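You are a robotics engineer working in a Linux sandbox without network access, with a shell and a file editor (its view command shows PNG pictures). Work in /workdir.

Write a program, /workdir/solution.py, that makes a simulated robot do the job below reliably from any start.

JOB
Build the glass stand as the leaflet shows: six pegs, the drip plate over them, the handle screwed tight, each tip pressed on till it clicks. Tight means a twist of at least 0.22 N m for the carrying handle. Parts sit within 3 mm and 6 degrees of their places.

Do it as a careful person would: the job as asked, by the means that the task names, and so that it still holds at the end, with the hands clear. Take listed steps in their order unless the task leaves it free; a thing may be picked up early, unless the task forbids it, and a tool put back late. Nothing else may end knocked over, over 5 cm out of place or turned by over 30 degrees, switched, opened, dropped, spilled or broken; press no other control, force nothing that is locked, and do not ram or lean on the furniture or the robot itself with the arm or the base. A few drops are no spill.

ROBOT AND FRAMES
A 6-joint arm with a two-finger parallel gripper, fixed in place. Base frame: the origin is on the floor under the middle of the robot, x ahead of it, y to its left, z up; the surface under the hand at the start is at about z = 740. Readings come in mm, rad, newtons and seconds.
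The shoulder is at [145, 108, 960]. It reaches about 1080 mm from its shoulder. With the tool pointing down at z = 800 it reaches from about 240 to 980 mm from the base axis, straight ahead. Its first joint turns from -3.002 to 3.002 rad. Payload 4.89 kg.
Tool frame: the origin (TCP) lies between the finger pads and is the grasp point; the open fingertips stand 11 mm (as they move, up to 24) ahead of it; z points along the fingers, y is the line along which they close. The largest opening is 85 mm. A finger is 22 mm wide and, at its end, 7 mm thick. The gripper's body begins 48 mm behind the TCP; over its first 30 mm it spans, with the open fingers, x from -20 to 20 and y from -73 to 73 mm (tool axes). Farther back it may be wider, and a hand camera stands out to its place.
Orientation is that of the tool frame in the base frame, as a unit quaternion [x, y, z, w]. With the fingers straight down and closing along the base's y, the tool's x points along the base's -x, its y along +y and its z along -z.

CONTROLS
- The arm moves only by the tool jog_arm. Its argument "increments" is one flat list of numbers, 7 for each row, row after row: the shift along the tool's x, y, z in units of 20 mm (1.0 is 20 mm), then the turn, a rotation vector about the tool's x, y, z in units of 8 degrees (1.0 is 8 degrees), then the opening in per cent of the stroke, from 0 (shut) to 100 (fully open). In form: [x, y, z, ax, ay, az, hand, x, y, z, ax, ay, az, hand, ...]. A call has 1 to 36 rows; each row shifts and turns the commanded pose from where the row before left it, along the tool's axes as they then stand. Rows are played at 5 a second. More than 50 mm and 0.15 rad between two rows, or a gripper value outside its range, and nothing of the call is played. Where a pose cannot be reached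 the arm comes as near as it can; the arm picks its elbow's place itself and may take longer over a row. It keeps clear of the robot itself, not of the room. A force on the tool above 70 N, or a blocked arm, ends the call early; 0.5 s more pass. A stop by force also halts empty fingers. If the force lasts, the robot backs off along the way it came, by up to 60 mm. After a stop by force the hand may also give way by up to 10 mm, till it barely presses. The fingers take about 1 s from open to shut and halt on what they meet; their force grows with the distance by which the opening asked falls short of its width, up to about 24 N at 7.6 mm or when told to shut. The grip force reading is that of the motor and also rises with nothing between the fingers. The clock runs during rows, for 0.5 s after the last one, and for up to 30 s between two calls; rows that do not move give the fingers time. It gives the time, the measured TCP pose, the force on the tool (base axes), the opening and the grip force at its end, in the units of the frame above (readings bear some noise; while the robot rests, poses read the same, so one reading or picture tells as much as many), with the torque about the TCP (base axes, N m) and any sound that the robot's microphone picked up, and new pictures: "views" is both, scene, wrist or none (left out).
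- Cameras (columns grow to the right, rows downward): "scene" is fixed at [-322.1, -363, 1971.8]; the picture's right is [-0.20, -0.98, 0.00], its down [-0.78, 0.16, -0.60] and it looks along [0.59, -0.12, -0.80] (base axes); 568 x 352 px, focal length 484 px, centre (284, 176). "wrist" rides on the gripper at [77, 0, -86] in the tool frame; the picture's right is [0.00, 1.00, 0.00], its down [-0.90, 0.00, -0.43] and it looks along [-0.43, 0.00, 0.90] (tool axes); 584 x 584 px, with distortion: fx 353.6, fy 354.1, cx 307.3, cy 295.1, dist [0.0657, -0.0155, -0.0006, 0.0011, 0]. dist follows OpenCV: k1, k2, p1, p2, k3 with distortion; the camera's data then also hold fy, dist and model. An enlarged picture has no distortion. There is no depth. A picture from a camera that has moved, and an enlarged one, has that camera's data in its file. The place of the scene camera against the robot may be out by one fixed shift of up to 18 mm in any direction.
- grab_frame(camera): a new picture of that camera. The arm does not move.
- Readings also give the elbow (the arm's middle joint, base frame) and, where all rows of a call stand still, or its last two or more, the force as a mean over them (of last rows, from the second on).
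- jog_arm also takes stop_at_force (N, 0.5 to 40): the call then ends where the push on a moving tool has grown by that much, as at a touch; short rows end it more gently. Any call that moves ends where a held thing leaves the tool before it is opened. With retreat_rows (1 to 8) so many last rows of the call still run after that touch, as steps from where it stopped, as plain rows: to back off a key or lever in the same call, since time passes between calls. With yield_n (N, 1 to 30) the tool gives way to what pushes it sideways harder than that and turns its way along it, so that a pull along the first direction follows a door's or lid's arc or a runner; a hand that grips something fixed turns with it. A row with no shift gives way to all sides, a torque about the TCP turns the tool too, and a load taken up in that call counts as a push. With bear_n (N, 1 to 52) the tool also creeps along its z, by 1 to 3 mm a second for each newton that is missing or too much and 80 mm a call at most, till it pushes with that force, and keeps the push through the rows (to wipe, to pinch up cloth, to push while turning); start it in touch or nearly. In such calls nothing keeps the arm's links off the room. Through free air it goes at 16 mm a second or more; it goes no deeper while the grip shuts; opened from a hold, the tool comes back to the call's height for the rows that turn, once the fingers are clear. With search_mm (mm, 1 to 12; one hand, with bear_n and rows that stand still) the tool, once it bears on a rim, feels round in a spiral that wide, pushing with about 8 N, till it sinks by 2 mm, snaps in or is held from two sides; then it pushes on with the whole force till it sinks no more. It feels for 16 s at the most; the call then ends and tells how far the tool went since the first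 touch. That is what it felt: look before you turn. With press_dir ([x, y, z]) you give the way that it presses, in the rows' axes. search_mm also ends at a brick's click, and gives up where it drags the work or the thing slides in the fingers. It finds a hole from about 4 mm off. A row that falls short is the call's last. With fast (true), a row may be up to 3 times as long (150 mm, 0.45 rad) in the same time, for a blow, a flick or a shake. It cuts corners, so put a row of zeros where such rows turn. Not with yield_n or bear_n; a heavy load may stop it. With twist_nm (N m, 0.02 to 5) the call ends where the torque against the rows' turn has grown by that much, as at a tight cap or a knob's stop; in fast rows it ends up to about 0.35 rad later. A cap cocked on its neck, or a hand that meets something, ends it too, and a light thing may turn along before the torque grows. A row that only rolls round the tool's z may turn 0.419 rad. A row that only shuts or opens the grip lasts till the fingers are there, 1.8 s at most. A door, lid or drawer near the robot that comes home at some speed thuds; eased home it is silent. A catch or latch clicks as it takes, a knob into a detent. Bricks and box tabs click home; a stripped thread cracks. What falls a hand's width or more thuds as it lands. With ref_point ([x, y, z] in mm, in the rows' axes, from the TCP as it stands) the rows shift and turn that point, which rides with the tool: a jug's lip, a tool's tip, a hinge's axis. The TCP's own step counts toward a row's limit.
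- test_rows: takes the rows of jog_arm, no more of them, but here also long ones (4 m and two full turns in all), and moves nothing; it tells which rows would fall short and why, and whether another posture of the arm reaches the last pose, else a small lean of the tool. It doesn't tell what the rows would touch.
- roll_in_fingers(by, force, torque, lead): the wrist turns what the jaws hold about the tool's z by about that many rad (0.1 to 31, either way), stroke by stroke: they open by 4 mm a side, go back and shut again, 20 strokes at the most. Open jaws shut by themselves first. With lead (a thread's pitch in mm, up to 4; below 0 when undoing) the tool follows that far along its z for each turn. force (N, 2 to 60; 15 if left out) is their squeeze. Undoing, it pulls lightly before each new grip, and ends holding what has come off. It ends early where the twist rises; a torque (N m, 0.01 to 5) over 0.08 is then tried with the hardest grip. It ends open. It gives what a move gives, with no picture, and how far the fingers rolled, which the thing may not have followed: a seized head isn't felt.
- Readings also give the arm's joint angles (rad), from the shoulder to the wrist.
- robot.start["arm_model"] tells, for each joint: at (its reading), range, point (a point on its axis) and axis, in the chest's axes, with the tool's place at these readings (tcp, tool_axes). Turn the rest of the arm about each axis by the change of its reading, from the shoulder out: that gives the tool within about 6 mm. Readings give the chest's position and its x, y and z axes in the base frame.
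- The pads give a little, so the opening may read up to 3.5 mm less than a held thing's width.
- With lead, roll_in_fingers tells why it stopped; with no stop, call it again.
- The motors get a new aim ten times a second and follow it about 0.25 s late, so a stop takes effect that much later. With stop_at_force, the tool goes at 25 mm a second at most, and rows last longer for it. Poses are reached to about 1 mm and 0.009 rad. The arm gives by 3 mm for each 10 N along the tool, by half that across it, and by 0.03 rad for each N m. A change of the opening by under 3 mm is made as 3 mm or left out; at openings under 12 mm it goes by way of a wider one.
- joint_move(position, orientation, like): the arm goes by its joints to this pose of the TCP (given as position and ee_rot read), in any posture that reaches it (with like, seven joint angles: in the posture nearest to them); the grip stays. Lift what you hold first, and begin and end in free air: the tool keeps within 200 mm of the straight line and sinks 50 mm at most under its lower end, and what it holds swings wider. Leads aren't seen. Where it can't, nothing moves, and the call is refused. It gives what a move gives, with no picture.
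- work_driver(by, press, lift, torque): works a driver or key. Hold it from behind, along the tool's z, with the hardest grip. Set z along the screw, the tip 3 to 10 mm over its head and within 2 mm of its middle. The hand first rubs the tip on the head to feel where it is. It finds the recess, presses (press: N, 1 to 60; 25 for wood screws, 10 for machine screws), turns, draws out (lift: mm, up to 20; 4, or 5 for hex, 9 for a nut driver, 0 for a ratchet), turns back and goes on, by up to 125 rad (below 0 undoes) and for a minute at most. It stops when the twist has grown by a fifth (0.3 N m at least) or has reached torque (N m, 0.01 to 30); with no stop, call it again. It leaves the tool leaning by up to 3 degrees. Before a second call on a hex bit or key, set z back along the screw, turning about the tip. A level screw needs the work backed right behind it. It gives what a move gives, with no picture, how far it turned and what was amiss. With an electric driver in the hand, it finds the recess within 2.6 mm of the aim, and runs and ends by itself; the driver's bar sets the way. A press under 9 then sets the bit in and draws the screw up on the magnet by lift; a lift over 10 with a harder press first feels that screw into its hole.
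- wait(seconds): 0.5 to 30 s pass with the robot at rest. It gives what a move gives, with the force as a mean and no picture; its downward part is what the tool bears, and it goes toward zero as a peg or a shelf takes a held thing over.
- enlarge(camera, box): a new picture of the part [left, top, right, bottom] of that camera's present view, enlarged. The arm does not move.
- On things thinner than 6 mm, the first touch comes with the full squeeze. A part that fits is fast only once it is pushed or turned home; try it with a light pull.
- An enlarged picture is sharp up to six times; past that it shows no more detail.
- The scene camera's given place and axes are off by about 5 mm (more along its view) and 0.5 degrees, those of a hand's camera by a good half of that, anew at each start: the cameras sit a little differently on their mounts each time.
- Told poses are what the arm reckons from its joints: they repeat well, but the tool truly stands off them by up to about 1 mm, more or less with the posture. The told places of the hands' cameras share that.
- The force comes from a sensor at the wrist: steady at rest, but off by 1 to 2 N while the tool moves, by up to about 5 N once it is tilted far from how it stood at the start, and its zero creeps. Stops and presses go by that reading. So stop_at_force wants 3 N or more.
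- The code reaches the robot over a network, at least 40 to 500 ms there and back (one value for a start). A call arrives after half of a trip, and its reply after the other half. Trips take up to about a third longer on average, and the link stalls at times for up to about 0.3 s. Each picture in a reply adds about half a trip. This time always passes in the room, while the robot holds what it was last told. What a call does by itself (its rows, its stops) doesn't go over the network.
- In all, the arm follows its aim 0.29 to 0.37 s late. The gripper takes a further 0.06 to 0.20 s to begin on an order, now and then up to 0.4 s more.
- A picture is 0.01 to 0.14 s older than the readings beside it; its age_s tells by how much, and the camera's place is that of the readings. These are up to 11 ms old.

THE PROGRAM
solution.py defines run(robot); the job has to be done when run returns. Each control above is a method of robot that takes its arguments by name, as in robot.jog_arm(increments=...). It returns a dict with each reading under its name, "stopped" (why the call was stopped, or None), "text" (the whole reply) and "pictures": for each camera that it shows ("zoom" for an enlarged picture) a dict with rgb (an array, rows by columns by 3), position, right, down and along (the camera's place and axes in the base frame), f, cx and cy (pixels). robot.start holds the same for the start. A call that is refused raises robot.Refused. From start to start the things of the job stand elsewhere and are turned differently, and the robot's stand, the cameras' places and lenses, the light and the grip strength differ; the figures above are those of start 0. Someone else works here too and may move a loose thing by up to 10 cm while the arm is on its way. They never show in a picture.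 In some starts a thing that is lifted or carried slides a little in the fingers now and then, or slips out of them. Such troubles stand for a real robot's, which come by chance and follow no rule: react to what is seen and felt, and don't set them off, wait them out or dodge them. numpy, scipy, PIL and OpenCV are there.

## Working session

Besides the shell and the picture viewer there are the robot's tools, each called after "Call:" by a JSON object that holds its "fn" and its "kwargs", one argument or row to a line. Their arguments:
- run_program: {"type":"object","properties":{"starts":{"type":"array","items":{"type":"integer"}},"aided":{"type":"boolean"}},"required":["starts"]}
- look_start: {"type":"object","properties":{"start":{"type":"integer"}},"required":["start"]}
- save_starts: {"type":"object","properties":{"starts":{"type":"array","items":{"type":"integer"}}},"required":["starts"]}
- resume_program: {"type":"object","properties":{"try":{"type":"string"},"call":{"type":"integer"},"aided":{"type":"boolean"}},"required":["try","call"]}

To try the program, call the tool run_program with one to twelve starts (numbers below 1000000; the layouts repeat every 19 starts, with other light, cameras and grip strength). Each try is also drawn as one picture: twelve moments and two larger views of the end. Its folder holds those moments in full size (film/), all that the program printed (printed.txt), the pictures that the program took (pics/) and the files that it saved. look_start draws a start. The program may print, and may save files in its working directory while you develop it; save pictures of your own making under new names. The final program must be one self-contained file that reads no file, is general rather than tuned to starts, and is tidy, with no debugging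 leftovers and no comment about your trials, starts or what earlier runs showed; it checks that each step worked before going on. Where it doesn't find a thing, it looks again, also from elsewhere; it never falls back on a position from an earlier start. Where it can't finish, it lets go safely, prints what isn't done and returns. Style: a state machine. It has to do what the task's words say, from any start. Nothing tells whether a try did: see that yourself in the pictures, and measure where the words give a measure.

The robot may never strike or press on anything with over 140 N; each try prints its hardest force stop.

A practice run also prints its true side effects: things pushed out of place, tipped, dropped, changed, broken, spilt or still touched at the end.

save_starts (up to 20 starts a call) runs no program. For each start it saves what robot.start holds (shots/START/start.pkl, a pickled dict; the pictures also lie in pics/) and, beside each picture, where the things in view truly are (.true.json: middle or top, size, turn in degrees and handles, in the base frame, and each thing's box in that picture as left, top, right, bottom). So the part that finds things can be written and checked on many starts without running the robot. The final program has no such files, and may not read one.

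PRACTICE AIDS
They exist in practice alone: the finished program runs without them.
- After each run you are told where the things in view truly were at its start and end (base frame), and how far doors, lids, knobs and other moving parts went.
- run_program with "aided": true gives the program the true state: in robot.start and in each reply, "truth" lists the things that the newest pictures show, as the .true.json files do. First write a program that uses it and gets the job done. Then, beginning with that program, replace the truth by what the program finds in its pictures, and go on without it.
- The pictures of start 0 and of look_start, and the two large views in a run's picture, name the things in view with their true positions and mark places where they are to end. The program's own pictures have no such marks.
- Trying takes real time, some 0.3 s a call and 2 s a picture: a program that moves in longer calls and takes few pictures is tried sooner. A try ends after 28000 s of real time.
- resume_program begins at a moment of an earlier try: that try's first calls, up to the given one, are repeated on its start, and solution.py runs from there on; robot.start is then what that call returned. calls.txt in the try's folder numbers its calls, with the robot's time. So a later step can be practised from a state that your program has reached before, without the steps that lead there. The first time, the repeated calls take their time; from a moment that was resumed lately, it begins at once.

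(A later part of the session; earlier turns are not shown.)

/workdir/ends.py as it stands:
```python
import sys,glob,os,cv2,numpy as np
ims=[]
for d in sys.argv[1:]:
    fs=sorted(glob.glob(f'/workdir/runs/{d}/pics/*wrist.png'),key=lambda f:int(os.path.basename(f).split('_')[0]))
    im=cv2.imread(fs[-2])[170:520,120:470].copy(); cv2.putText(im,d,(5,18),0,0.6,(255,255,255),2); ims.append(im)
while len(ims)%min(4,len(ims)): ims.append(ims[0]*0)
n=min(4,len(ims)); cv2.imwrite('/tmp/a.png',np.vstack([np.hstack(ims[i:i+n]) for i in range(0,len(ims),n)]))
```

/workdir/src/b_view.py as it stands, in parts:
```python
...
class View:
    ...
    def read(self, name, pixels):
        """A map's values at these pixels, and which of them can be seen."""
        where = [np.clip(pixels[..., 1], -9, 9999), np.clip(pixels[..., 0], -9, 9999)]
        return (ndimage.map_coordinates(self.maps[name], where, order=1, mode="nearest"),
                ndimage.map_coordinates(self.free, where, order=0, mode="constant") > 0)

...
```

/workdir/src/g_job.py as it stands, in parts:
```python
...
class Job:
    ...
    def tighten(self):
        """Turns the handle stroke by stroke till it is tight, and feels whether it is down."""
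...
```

Call:
{"fn": "run_program", "kwargs": {
  "starts": [228,229,230,231,232,233,234,235,236,237,238,239]
}}

```text
start 228: the program ran to its end; ended at 862 s after 378 calls; force stops 0; side effects: none; picture: runs/033_start228/film.png
truly, at the start (base frame, mm): chrome peg middle [363.0, -624.0, 813.0], turned -135.0 degrees; chrome peg middle [328.0, -660.0, 813.0], turned -135.0 degrees; chrome peg middle [292.0, -695.0, 813.0], turned -135.0 degrees; chrome peg middle [398.0, -660.0, 813.0], turned -135.0 degrees; chrome peg middle [363.0, -695.0, 813.0], turned -135.0 degrees; chrome peg middle [328.0, -730.0, 813.0], turned -135.0 degrees; drip plate middle [831.0, -278.0, 752.0], turned -35.0 degrees; carrying handle middle [649.0, -358.0, 758.0], turned -30.0 degrees; peg tip middle [273.0, -464.0, 750.0], turned -64.0 degrees; peg tip middle [247.0, -573.0, 750.0], turned 100.0 degrees; peg tip middle [373.0, -560.0, 750.0], turned 111.0 degrees; peg tip middle [393.0, -345.0, 750.0], turned -33.0 degrees; peg tip middle [316.0, -806.0, 750.0], turned -97.0 degrees; peg tip middle [213.0, -474.0, 750.0], turned -151.0 degrees; glass stand base middle [494.0, -465.0, 771.0], turned -135.0 degrees
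truly, at the end (base frame, mm): chrome peg middle [557.0, -401.0, 813.0], turned -135.0 degrees; chrome peg middle [581.0, -488.0, 813.0], turned -135.0 degrees; chrome peg middle [517.0, -552.0, 813.0], turned -135.0 degrees; chrome peg middle [470.0, -378.0, 813.0], turned -135.0 degrees; chrome peg middle [407.0, -442.0, 813.0], turned -135.0 degrees; chrome peg middle [430.0, -529.0, 813.0], turned -135.0 degrees; drip plate middle [493.0, -465.0, 778.0], turned -15.0 degrees; carrying handle middle [494.0, -465.0, 865.0], turned 91.0 degrees; peg tip middle [557.0, -401.0, 879.0], turned 58.0 degrees; peg tip middle [430.0, -529.0, 878.0], turned -80.0 degrees; peg tip middle [581.0, -488.0, 878.0], turned 51.0 degrees; peg tip middle [517.0, -552.0, 878.0], turned -94.0 degrees; peg tip middle [407.0, -442.0, 878.0], turned -52.0 degrees; peg tip middle [470.0, -378.0, 878.0], turned 119.0 degrees
The handle is screwed down with 0.44 N m.
The glass stand is built.

start 229: the program ran to its end; ended at 749 s after 383 calls; force stops 0; side effects: none; picture: runs/033_start229/film.png
truly, at the start (base frame, mm): chrome peg middle [398.0, -589.0, 813.0], turned -135.0 degrees; chrome peg middle [363.0, -624.0, 813.0], turned -135.0 degrees; chrome peg middle [328.0, -660.0, 813.0], turned -135.0 degrees; chrome peg middle [434.0, -624.0, 813.0], turned -135.0 degrees; chrome peg middle [398.0, -660.0, 813.0], turned -135.0 degrees; chrome peg middle [363.0, -695.0, 813.0], turned -135.0 degrees; drip plate middle [744.0, -128.0, 752.0], turned -173.0 degrees; carrying handle middle [319.0, -473.0, 758.0], turned 172.0 degrees; peg tip middle [434.0, -810.0, 750.0], turned 89.0 degrees; peg tip middle [578.0, -224.0, 750.0], turned 43.0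 degrees; peg tip middle [501.0, -606.0, 750.0], turned -137.0 degrees; peg tip middle [214.0, -505.0, 750.0], turned 112.0 degrees; peg tip middle [154.0, -523.0, 750.0], turned 124.0 degrees; peg tip middle [501.0, -711.0, 750.0], turned -30.0 degrees
truly, at the end (base frame, mm): chrome peg middle [593.0, -366.0, 813.0], turned -135.0 degrees; chrome peg middle [616.0, -453.0, 813.0], turned -135.0 degrees; chrome peg middle [552.0, -516.0, 813.0], turned -135.0 degrees; chrome peg middle [505.0, -343.0, 813.0], turned -135.0 degrees; chrome peg middle [442.0, -407.0, 813.0], turned -126.0 degrees; chrome peg middle [465.0, -493.0, 813.0], turned -141.0 degrees; drip plate middle [529.0, -430.0, 778.0], turned 165.0 degrees; carrying handle middle [529.0, -430.0, 865.0], turned -162.0 degrees; peg tip middle [442.0, -407.0, 878.0], turned 103.0 degrees; peg tip middle [552.0, -517.0, 878.0], turned -16.0 degrees; peg tip middle [616.0, -453.0, 878.0], turned -168.0 degrees; peg tip middle [465.0, -493.0, 878.0], turned -68.0 degrees; peg tip middle [505.0, -343.0, 878.0], turned 47.0 degrees; peg tip middle [593.0, -366.0, 878.0], turned 134.0 degrees
The handle is screwed down with 0.47 N m.
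The glass stand is built.

start 230: the program ran to its end; ended at 907 s after 386 calls; force stops 0; side effects: none; picture: runs/033_start230/film.png
truly, at the start (base frame, mm): chrome peg middle [434.0, -624.0, 813.0], turned -135.0 degrees; chrome peg middle [398.0, -660.0, 813.0], turned -135.0 degrees; chrome peg middle [363.0, -695.0, 813.0], turned -135.0 degrees; chrome peg middle [469.0, -660.0, 813.0], turned -135.0 degrees; chrome peg middle [434.0, -695.0, 813.0], turned -135.0 degrees; chrome peg middle [398.0, -730.0, 813.0], turned -135.0 degrees; drip plate middle [748.0, -276.0, 752.0], turned 139.0 degrees; carrying handle middle [457.0, -274.0, 752.0], turned -133.0 degrees; peg tip middle [425.0, -350.0, 750.0], turned -82.0 degrees; peg tip middle [296.0, -515.0, 750.0], turned -138.0 degrees; peg tip middle [302.0, -575.0, 750.0], turned 94.0 degrees; peg tip middle [353.0, -530.0, 750.0], turned 85.0 degrees; peg tip middle [424.0, -546.0, 750.0], turned -119.0 degrees; peg tip middle [265.0, -658.0, 750.0], turned -173.0 degrees
truly, at the end (base frame, mm): chrome peg middle [628.0, -402.0, 813.0], turned -135.0 degrees; chrome peg middle [651.0, -488.0, 813.0], turned -135.0 degrees; chrome peg middle [588.0, -552.0, 813.0], turned -134.0 degrees; chrome peg middle [541.0, -378.0, 813.0], turned -135.0 degrees; chrome peg middle [477.0, -442.0, 813.0], turned -135.0 degrees; chrome peg middle [501.0, -529.0, 813.0], turned -135.0 degrees; drip plate middle [564.0, -465.0, 778.0], turned 165.0 degrees; carrying handle middle [564.0, -465.0, 865.0], turned -148.0 degrees; peg tip middle [588.0, -552.0, 878.0], turned -143.0 degrees; peg tip middle [501.0, -529.0, 878.0], turned 42.0 degrees; peg tip middle [541.0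, -378.0, 878.0], turned 19.0 degrees; peg tip middle [628.0, -402.0, 878.0], turned -169.0 degrees; peg tip middle [477.0, -442.0, 878.0], turned -158.0 degrees
The handle is screwed down with 0.46 N m.
The glass stand is built.

start 231: the program ran to its end; ended at 825 s after 385 calls; force stops 0; side effects: none; picture: runs/033_start231/film.png
truly, at the start (base frame, mm): chrome peg middle [433.0, -624.0, 813.0], turned -135.0 degrees; chrome peg middle [398.0, -660.0, 813.0], turned -135.0 degrees; chrome peg middle [363.0, -695.0, 813.0], turned -135.0 degrees; chrome peg middle [469.0, -660.0, 813.0], turned -135.0 degrees; chrome peg middle [433.0, -695.0, 813.0], turned -135.0 degrees; chrome peg middle [398.0, -730.0, 813.0], turned -135.0 degrees; drip plate middle [862.0, -249.0, 752.0], turned 86.0 degrees; carrying handle middle [737.0, -409.0, 758.0], turned 131.0 degrees; peg tip middle [590.0, -654.0, 750.0], turned 40.0 degrees; peg tip middle [392.0, -564.0, 750.0], turned 102.0 degrees; peg tip middle [540.0, -287.0, 750.0], turned 163.0 degrees; peg tip middle [272.0, -748.0, 750.0], turned -75.0 degrees; peg tip middle [329.0, -617.0, 750.0], turned 19.0 degrees; peg tip middle [293.0, -455.0, 750.0], turned -116.0 degrees; glass stand base middle [564.0, -465.0, 771.0], turned -135.0 degrees
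truly, at the end (base frame, mm): chrome peg middle [628.0, -402.0, 813.0], turned -136.0 degrees; chrome peg middle [651.0, -489.0, 813.0], turned -135.0 degrees; chrome peg middle [587.0, -552.0, 813.0], turned -135.0 degrees; chrome peg middle [541.0, -378.0, 813.0], turned -135.0 degrees; chrome peg middle [477.0, -442.0, 813.0], turned -135.0 degrees; chrome peg middle [500.0, -529.0, 813.0], turned -135.0 degrees; drip plate middle [563.0, -465.0, 778.0], turned 105.0 degrees; carrying handle middle [564.0, -465.0, 865.0], turned -162.0 degrees; peg tip middle [587.0, -552.0, 878.0], turned -20.0 degrees; peg tip middle [628.0, -402.0, 878.0], turned -137.0 degrees; peg tip middle [651.0, -489.0, 878.0], turned 134.0 degrees; peg tip middle [477.0, -442.0, 878.0], turned -60.0 degrees; peg tip middle [541.0, -378.0, 878.0], turned -55.0 degrees; peg tip middle [500.0, -529.0, 878.0], turned 63.0 degrees
The handle is screwed down with 0.49 N m.
The glass stand is built.

start 232: the program ran to its end; ended at 791 s after 384 calls; force stops 0; side effects: none; picture: runs/033_start232/film.png
truly, at the start (base frame, mm): chrome peg middle [398.0, -660.0, 813.0], turned -135.0 degrees; chrome peg middle [363.0, -695.0, 813.0], turned -135.0 degrees; chrome peg middle [328.0, -730.0, 813.0], turned -135.0 degrees; chrome peg middle [434.0, -695.0, 813.0], turned -135.0 degrees; chrome peg middle [398.0, -730.0, 813.0], turned -135.0 degrees; chrome peg middle [363.0, -766.0, 813.0], turned -135.0 degrees; drip plate middle [728.0, -286.0, 752.0], turned 96.0 degrees; carrying handle middle [344.0, -419.0, 758.0], turned -169.0 degrees; peg tip middle [230.0, -676.0, 750.0], turned -163.0 degrees; peg tip middle [328.0, -510.0, 750.0], turned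 115.0 degrees; peg tip middle [563.0, -666.0, 750.0], turned 7.0 degrees; peg tip middle [227.0, -569.0, 750.0], turned -17.0 degrees; peg tip middle [313.0, -644.0, 750.0], turned -101.0 degrees; peg tip middle [395.0, -868.0, 750.0], turned -146.0 degrees; glass stand base middle [529.0, -500.0, 771.0], turned -135.0 degrees
truly, at the end (base frame, mm): chrome peg middle [593.0, -437.0, 813.0], turned -135.0 degrees; chrome peg middle [616.0, -524.0, 813.0], turned -135.0 degrees; chrome peg middle [552.0, -587.0, 813.0], turned -135.0 degrees; chrome peg middle [506.0, -413.0, 813.0], turned -135.0 degrees; chrome peg middle [442.0, -477.0, 813.0], turned -135.0 degrees; chrome peg middle [465.0, -564.0, 813.0], turned -135.0 degrees; drip plate middle [528.0, -500.0, 778.0], turned 105.0 degrees; carrying handle middle [529.0, -500.0, 865.0], turned -174.0 degrees; peg tip middle [506.0, -413.0, 878.0], turned 122.0 degrees; peg tip middle [552.0, -587.0, 878.0], turned 54.0 degrees; peg tip middle [616.0, -524.0, 878.0], turned -53.0 degrees; peg tip middle [465.0, -564.0, 878.0], turned 161.0 degrees; peg tip middle [593.0, -437.0, 878.0], turned 20.0 degrees; peg tip middle [442.0, -477.0, 878.0], turned -130.0 degrees
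The handle is screwed down with 0.43 N m.
The glass stand is built.

start 233: the program ran to its end; ended at 791 s after 381 calls; force stops 0; side effects: none; picture: runs/033_start233/film.png
truly, at the start (base frame, mm): chrome peg middle [434.0, -624.0, 813.0], turned -135.0 degrees; chrome peg middle [398.0, -660.0, 813.0], turned -135.0 degrees; chrome peg middle [363.0, -695.0, 813.0], turned -135.0 degrees; chrome peg middle [469.0, -660.0, 813.0], turned -135.0 degrees; chrome peg middle [434.0, -695.0, 813.0], turned -135.0 degrees; chrome peg middle [398.0, -730.0, 813.0], turned -135.0 degrees; drip plate middle [729.0, -203.0, 752.0], turned 37.0 degrees; carrying handle middle [434.0, -401.0, 758.0], turned -136.0 degrees; peg tip middle [185.0, -617.0, 750.0], turned 83.0 degrees; peg tip middle [529.0, -274.0, 750.0], turned -4.0 degrees; peg tip middle [318.0, -515.0, 750.0], turned -174.0 degrees; peg tip middle [417.0, -790.0, 750.0], turned 104.0 degrees; peg tip middle [326.0, -416.0, 750.0], turned -180.0 degrees; peg tip middle [244.0, -482.0, 750.0], turned -110.0 degrees; glass stand base middle [564.0, -465.0, 771.0], turned -135.0 degrees
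truly, at the end (base frame, mm): chrome peg middle [628.0, -401.0, 813.0], turned -135.0 degrees; chrome peg middle [651.0, -488.0, 813.0], turned -135.0 degrees; chrome peg middle [588.0, -552.0, 813.0], turned -135.0 degrees; chrome peg middle [541.0, -378.0, 813.0], turned -147.0 degrees; chrome peg middle [477.0, -442.0, 813.0], turned -134.0 degrees; chrome peg middle [501.0, -529.0, 813.0], turned -135.0 degrees; drip plate middle [564.0, -465.0, 778.0], turned 45.0 degrees; carrying handle middle [564.0, -465.0, 865.0], turned -147.0 degrees; peg tip middle [477.0, -442.0, 878.0], turned 174.0 degrees; peg tip middle [628.0, -401.0, 878.0], turned -55.0 degrees; peg tip middle [541.0, -378.0, 878.0], turned -76.0 degrees; peg tip middle [588.0, -552.0, 878.0], turned 120.0 degrees; peg tip middle [501.0, -529.0, 878.0], turned 69.0 degrees
The handle is screwed down with 0.44 N m.
The glass stand is built.

start 234: the program ran to its end; ended at 869 s after 396 calls; force stops 0; side effects: none; picture: runs/033_start234/film.png
truly, at the start (base frame, mm): chrome peg middle [363.0, -695.0, 813.0], turned -135.0 degrees; chrome peg middle [328.0, -730.0, 813.0], turned -135.0 degrees; chrome peg middle [292.0, -766.0, 813.0], turned -135.0 degrees; chrome peg middle [398.0, -730.0, 813.0], turned -135.0 degrees; chrome peg middle [363.0, -766.0, 813.0], turned -135.0 degrees; chrome peg middle [328.0, -801.0, 813.0], turned -135.0 degrees; drip plate middle [791.0, -268.0, 752.0], turned -173.0 degrees; carrying handle middle [560.0, -371.0, 758.0], turned -44.0 degrees; peg tip middle [454.0, -374.0, 750.0], turned 163.0 degrees; peg tip middle [335.0, -615.0, 750.0], turned -51.0 degrees; peg tip middle [276.0, -655.0, 750.0], turned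 -32.0 degrees; peg tip middle [472.0, -723.0, 750.0], turned -49.0 degrees; peg tip middle [577.0, -665.0, 750.0], turned -59.0 degrees; peg tip middle [187.0, -660.0, 750.0], turned 110.0 degrees; glass stand base middle [494.0, -536.0, 771.0], turned -135.0 degrees
truly, at the end (base frame, mm): chrome peg middle [557.0, -472.0, 813.0], turned -135.0 degrees; chrome peg middle [580.0, -559.0, 813.0], turned -135.0 degrees; chrome peg middle [517.0, -623.0, 813.0], turned -135.0 degrees; chrome peg middle [470.0, -449.0, 813.0], turned -135.0 degrees; chrome peg middle [407.0, -513.0, 813.0], turned -135.0 degrees; chrome peg middle [430.0, -600.0, 813.0], turned -135.0 degrees; drip plate middle [495.0, -536.0, 778.0], turned 165.0 degrees; carrying handle middle [494.0, -536.0, 865.0], turned 1.0 degrees; peg tip middle [580.0, -559.0, 878.0], turned -77.0 degrees; peg tip middle [557.0, -472.0, 878.0], turned 83.0 degrees; peg tip middle [407.0, -513.0, 878.0], turned 89.0 degrees; peg tip middle [430.0, -600.0, 878.0], turned 161.0 degrees; peg tip middle [517.0, -623.0, 878.0], turned 123.0 degrees; peg tip middle [470.0, -449.0, 878.0], turned 78.0 degrees
The handle is screwed down with 0.32 N m.
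fetch: the tip is no longer where it was seen
The glass stand is built.

start 235: the program ran to its end; ended at 840 s after 364 calls; force stops 0; side effects: none; picture: runs/033_start235/film.png
truly, at the start (base frame, mm): chrome peg middle [398.0, -589.0, 813.0], turned -135.0 degrees; chrome peg middle [363.0, -624.0, 813.0], turned -135.0 degrees; chrome peg middle [328.0, -660.0, 813.0], turned -135.0 degrees; chrome peg middle [434.0, -624.0, 813.0], turned -135.0 degrees; chrome peg middle [398.0, -660.0, 813.0], turned -135.0 degrees; chrome peg middle [363.0, -695.0, 813.0], turned -135.0 degrees; drip plate middle [760.0, -218.0, 752.0], turned -48.0 degrees; carrying handle middle [410.0, -246.0, 752.0], turned 50.0 degrees; peg tip middle [253.0, -410.0, 750.0], turned -162.0 degrees; peg tip middle [139.0, -576.0, 750.0], turned 31.0 degrees; peg tip middle [172.0, -716.0, 750.0], turned 53.0 degrees; peg tip middle [370.0, -378.0, 750.0], turned 179.0 degrees; peg tip middle [315.0, -404.0, 750.0], turned 54.0 degrees; peg tip middle [462.0, -575.0, 750.0], turned -7.0 degrees; glass stand base middle [529.0, -430.0, 771.0], turned -135.0 degrees
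truly, at the end (base frame, mm): chrome peg middle [592.0, -366.0, 813.0], turned -135.0 degrees; chrome peg middle [616.0, -453.0, 813.0], turned -135.0 degrees; chrome peg middle [552.0, -517.0, 813.0], turned -135.0 degrees; chrome peg middle [505.0, -343.0, 813.0], turned -135.0 degrees; chrome peg middle [442.0, -407.0, 813.0], turned -135.0 degrees; chrome peg middle [465.0, -494.0, 813.0], turned -135.0 degrees; drip plate middle [529.0, -429.0, 778.0], turned -75.0 degrees; carrying handle middle [529.0, -430.0, 865.0], turned 179.0 degrees; peg tip middle [465.0, -494.0, 878.0], turned 19.0 degrees; peg tip middle [505.0, -343.0, 878.0], turned -45.0 degrees; peg tip middle [442.0, -407.0, 878.0], turned 67.0 degrees; peg tip middle [552.0, -517.0, 878.0], turned 88.0 degrees; peg tip middle [592.0, -366.0, 878.0], turned 173.0 degrees; peg tip middle [616.0, -453.0, 878.0], turned -67.0 degrees
The handle is screwed down with 0.52 N m.
The glass stand is built.

start 236: the program ran to its end; ended at 802 s after 380 calls; force stops 0; side effects: none; picture: runs/033_start236/film.png
truly, at the start (base frame, mm): chrome peg middle [328.0, -518.0, 813.0], turned -135.0 degrees; chrome peg middle [292.0, -554.0, 813.0], turned -135.0 degrees; chrome peg middle [257.0, -589.0, 813.0], turned -135.0 degrees; chrome peg middle [363.0, -554.0, 813.0], turned -135.0 degrees; chrome peg middle [328.0, -589.0, 813.0], turned -135.0 degrees; chrome peg middle [292.0, -624.0, 813.0], turned -135.0 degrees; drip plate middle [610.0, -76.0, 752.0], turned -155.0 degrees; carrying handle middle [371.0, -207.0, 758.0], turned -1.0 degrees; peg tip middle [70.0, -588.0, 750.0], turned 72.0 degrees; peg tip middle [340.0, -683.0, 750.0], turned -137.0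 degrees; peg tip middle [300.0, -288.0, 750.0], turned 171.0 degrees; peg tip middle [333.0, -446.0, 750.0], turned -72.0 degrees; peg tip middle [264.0, -336.0, 750.0], turned 29.0 degrees; peg tip middle [293.0, -402.0, 750.0], turned 53.0 degrees; glass stand base middle [458.0, -359.0, 771.0], turned -135.0 degrees; leaflet middle [657.0, -585.0, 873.0], turned -136.0 degrees
truly, at the end (base frame, mm): chrome peg middle [522.0, -295.0, 813.0], turned -135.0 degrees; chrome peg middle [545.0, -382.0, 813.0], turned -135.0 degrees; chrome peg middle [481.0, -446.0, 813.0], turned -135.0 degrees; chrome peg middle [435.0, -272.0, 813.0], turned -135.0 degrees; chrome peg middle [371.0, -336.0, 813.0], turned -135.0 degrees; chrome peg middle [395.0, -423.0, 813.0], turned -135.0 degrees; drip plate middle [457.0, -359.0, 778.0], turned -135.0 degrees; carrying handle middle [458.0, -359.0, 865.0], turned 89.0 degrees; peg tip middle [371.0, -336.0, 878.0], turned 89.0 degrees; peg tip middle [435.0, -272.0, 878.0], turned 148.0 degrees; peg tip middle [522.0, -296.0, 878.0], turned -68.0 degrees; peg tip middle [545.0, -382.0, 878.0], turned -148.0 degrees; peg tip middle [395.0, -423.0, 878.0], turned -153.0 degrees; peg tip middle [481.0, -446.0, 878.0], turned -7.0 degrees
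The handle is screwed down with 0.32 N m.
The glass stand is built.

start 237: the program ran to its end; ended at 723 s after 387 calls; force stops 0; side effects: none; picture: runs/033_start237/film.png
truly, at the start (base frame, mm): chrome peg middle [434.0, -553.0, 813.0], turned -135.0 degrees; chrome peg middle [398.0, -589.0, 813.0], turned -135.0 degrees; chrome peg middle [363.0, -624.0, 813.0], turned -135.0 degrees; chrome peg middle [469.0, -589.0, 813.0], turned -135.0 degrees; chrome peg middle [434.0, -624.0, 813.0], turned -135.0 degrees; chrome peg middle [398.0, -660.0, 813.0], turned -135.0 degrees; drip plate middle [664.0, -128.0, 752.0], turned -120.0 degrees; carrying handle middle [366.0, -280.0, 758.0], turned -152.0 degrees; peg tip middle [243.0, -456.0, 750.0], turned 104.0 degrees; peg tip middle [383.0, -718.0, 750.0], turned 138.0 degrees; peg tip middle [439.0, -794.0, 750.0], turned -4.0 degrees; peg tip middle [413.0, -339.0, 750.0], turned -148.0 degrees; peg tip middle [383.0, -409.0, 750.0], turned -50.0 degrees; peg tip middle [332.0, -535.0, 750.0], turned -163.0 degrees; glass stand base middle [564.0, -394.0, 771.0], turned -135.0 degrees
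truly, at the end (base frame, mm): chrome peg middle [628.0, -331.0, 813.0], turned -135.0 degrees; chrome peg middle [651.0, -418.0, 813.0], turned -135.0 degrees; chrome peg middle [588.0, -481.0, 813.0], turned -135.0 degrees; chrome peg middle [541.0, -308.0, 813.0], turned -135.0 degrees; chrome peg middle [478.0, -371.0, 813.0], turned -135.0 degrees; chrome peg middle [501.0, -458.0, 813.0], turned -134.0 degrees; drip plate middle [564.0, -394.0, 778.0], turned -135.0 degrees; carrying handle middle [564.0, -394.0, 865.0], turned -158.0 degrees; peg tip middle [501.0, -458.0, 878.0], turned -76.0 degrees; peg tip middle [541.0, -308.0, 878.0], turned 46.0 degrees; peg tip middle [478.0, -371.0, 878.0], turned 11.0 degrees; peg tip middle [651.0, -417.0, 878.0], turned 167.0 degrees; peg tip middle [588.0, -481.0, 878.0], turned -109.0 degrees; peg tip middle [628.0, -331.0, 878.0], turned -43.0 degrees
The handle is screwed down with 0.45 N m.
The glass stand is built.

start 238: the program ran to its end; ended at 739 s after 383 calls; force stops 0; side effects: none; picture: runs/033_start238/film.png
truly, at the start (base frame, mm): chrome peg middle [434.0, -624.0, 813.0], turned -135.0 degrees; chrome peg middle [398.0, -660.0, 813.0], turned -135.0 degrees; chrome peg middle [363.0, -695.0, 813.0], turned -135.0 degrees; chrome peg middle [469.0, -660.0, 813.0], turned -135.0 degrees; chrome peg middle [434.0, -695.0, 813.0], turned -135.0 degrees; chrome peg middle [398.0, -730.0, 813.0], turned -135.0 degrees; drip plate middle [796.0, -284.0, 752.0], turned -46.0 degrees; carrying handle middle [604.0, -185.0, 758.0], turned -87.0 degrees; peg tip middle [528.0, -727.0, 750.0], turned -21.0 degrees; peg tip middle [384.0, -572.0, 750.0], turned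 56.0 degrees; peg tip middle [361.0, -482.0, 750.0], turned -166.0 degrees; peg tip middle [272.0, -631.0, 750.0], turned 78.0 degrees; peg tip middle [425.0, -377.0, 750.0], turned 15.0 degrees; peg tip middle [171.0, -592.0, 750.0], turned -155.0 degrees
truly, at the end (base frame, mm): chrome peg middle [628.0, -401.0, 813.0], turned -135.0 degrees; chrome peg middle [651.0, -488.0, 813.0], turned -135.0 degrees; chrome peg middle [588.0, -552.0, 813.0], turned -135.0 degrees; chrome peg middle [541.0, -378.0, 813.0], turned -135.0 degrees; chrome peg middle [477.0, -442.0, 813.0], turned -135.0 degrees; chrome peg middle [501.0, -529.0, 813.0], turned -135.0 degrees; drip plate middle [564.0, -465.0, 778.0], turned -75.0 degrees; carrying handle middle [564.0, -465.0, 865.0], turned -156.0 degrees; peg tip middle [501.0, -529.0, 878.0], turned 159.0 degrees; peg tip middle [628.0, -401.0, 878.0], turned 171.0 degrees; peg tip middle [588.0, -552.0, 878.0], turned 132.0 degrees; peg tip middle [541.0, -378.0, 878.0], turned 3.0 degrees; peg tip middle [651.0, -488.0, 878.0], turned 1.0 degrees; peg tip middle [477.0, -442.0, 878.0], turned -140.0 degrees
The handle is screwed down with 0.49 N m.
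The glass stand is built.

start 239: the program ran to its end; ended at 738 s after 377 calls; force stops 0; side effects: none; picture: runs/033_start239/film.png
truly, at the start (base frame, mm): chrome peg middle [469.0, -518.0, 813.0], turned -135.0 degrees; chrome peg middle [434.0, -553.0, 813.0], turned -135.0 degrees; chrome peg middle [398.0, -589.0, 813.0], turned -135.0 degrees; chrome peg middle [504.0, -553.0, 813.0], turned -135.0 degrees; chrome peg middle [469.0, -589.0, 813.0], turned -135.0 degrees; chrome peg middle [434.0, -624.0, 813.0], turned -135.0 degrees; drip plate middle [862.0, -132.0, 752.0], turned 64.0 degrees; carrying handle middle [537.0, -212.0, 758.0], turned -5.0 degrees; peg tip middle [413.0, -333.0, 750.0], turned 124.0 degrees; peg tip middle [550.0, -530.0, 750.0], turned -89.0 degrees; peg tip middle [592.0, -638.0, 750.0], turned -51.0 degrees; peg tip middle [410.0, -251.0, 750.0], turned 53.0 degrees; peg tip middle [689.0, -484.0, 750.0], turned 32.0 degrees; peg tip middle [530.0, -714.0, 750.0], turned -57.0 degrees; glass stand base middle [600.0, -359.0, 771.0], turned -135.0 degrees
truly, at the end (base frame, mm): chrome peg middle [663.0, -295.0, 813.0], turned -135.0 degrees; chrome peg middle [687.0, -382.0, 813.0], turned -135.0 degrees; chrome peg middle [623.0, -446.0, 813.0], turned -135.0 degrees; chrome peg middle [576.0, -272.0, 813.0], turned -135.0 degrees; chrome peg middle [512.0, -336.0, 813.0], turned -135.0 degrees; chrome peg middle [536.0, -422.0, 813.0], turned -135.0 degrees; drip plate middle [600.0, -358.0, 778.0], turned 45.0 degrees; carrying handle middle [600.0, -359.0, 865.0], turned 106.0 degrees; peg tip middle [663.0, -295.0, 878.0], turned -117.0 degrees; peg tip middle [623.0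, -446.0, 878.0], turned 166.0 degrees; peg tip middle [576.0, -272.0, 878.0], turned -127.0 degrees; peg tip middle [536.0, -423.0, 878.0], turned -118.0 degrees; peg tip middle [687.0, -382.0, 878.0], turned -88.0 degrees; peg tip middle [512.0, -336.0, 878.0], turned -41.0 degrees
The handle is screwed down with 0.44 N m.
The glass stand is built.
```

```bash
cd /workdir && python3 ends.py $(cd runs; ls -d 033_*) && python3 - <<'EOF'
import glob,re
rows=[]
for f in sorted(glob.glob('/workdir/runs/02[3-7]_*/log.txt')+glob.glob('/workdir/runs/03[0-2]_*/log.txt')):
    t=open(f).read()
    for m in re.finditer(r'== tighten.*?\n(.*?)(?===|\Z)',t,re.S):
        L=[l for l in m.group(1).split('\n') if ' Tz' in l]
        tz=[float(re.search(r'Tz(\S+)',l).group(1)) for l in L]
        idx=[i for i,l in enumerate(L) if 'twist_nm' in l]
        if not idx: continue
        i=idx[-1]
        while i>0 and 'twist_nm' in L[i-1]: i-=1
        rest=tz[i-1] if i else 0; op=[z for z,l in zip(tz,L) if ' g71' in l]
        rows.append((round(max(tz[idx[-1]+1:])-sorted(op)[len(op)//2],2),rest,f.split('/')[3],tz[idx[-1]:idx[-1]+9]))
print(len(rows)); 
for r in sorted(rows)[:8]: print(r)
print('rest',sorted(r[1] for r in rows)[:6],sorted(r[1] for r in rows)[-6:]); print(sorted(rows)[-3:])
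EOF
```

```text
81
(0.33, 0.02, '030_start202', [-0.19, 0.22, 0.35, 0.35, 0.01, 0.01, 0.01, 0.03, 0.02])
(0.36, -0.02, '027_start190', [-0.19, 0.18, 0.25, 0.32, 0.35, 0.27, -0.01, -0.04, -0.02])
(0.37, -0.01, '030_start201', [-0.12, 0.15, 0.22, 0.29, 0.37, 0.35, 0.01, -0.01, 0.0])
(0.37, 0.0, '032_start224', [-0.15, 0.17, 0.26, 0.29, 0.36, 0.29, 0.0, -0.01, -0.01])
(0.39, -0.03, '031_start208', [-0.1, 0.09, 0.13, 0.21, 0.02, 0.21, 0.34, 0.36, 0.39])
(0.39, -0.03, '032_start219', [-0.34, 0.39, 0.01, 0.0, -0.01, -0.01, -0.01, -0.01, 0.03])
(0.4, -0.03, '031_start213', [-0.15, 0.21, 0.27, 0.33, 0.39, -0.01, -0.01, -0.01, -0.02])
(0.4, -0.02, '027_start185', [-0.16, 0.21, 0.26, 0.35, 0.4, 0.0, -0.01, 0.01, 0.0])
rest [-0.05, -0.04, -0.04, -0.04, -0.03, -0.03] [0.03, 0.03, 0.04, 0.04, 0.04, 0.05]
[(0.55, -0.01, '032_start222', [-0.26, 0.54, 0.01, -0.01, 0.0, 0.01, 0.0]), (0.55, 0.02, '023_start124', [-0.25, 0.33, 0.37, 0.43, 0.56, 0.01, -0.02, 0.0, 0.02]), (0.58, 0.04, '031_start215', [-0.24, 0.31, 0.34, 0.43, 0.58, 0.02, -0.01, 0.0, 0.01])]
```

View /tmp/a.png

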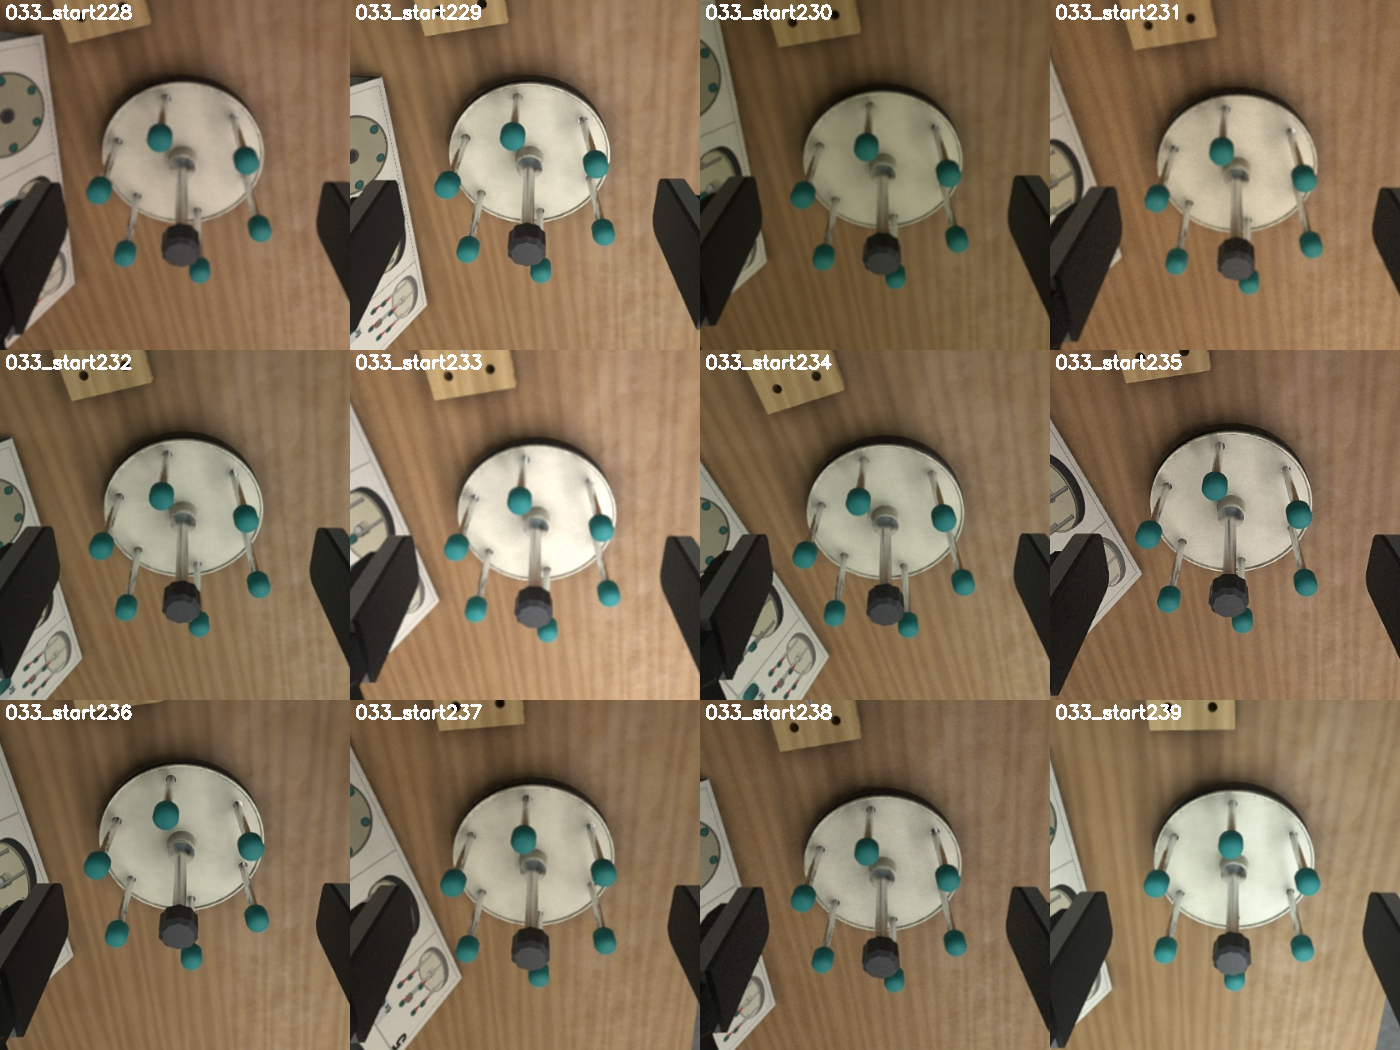

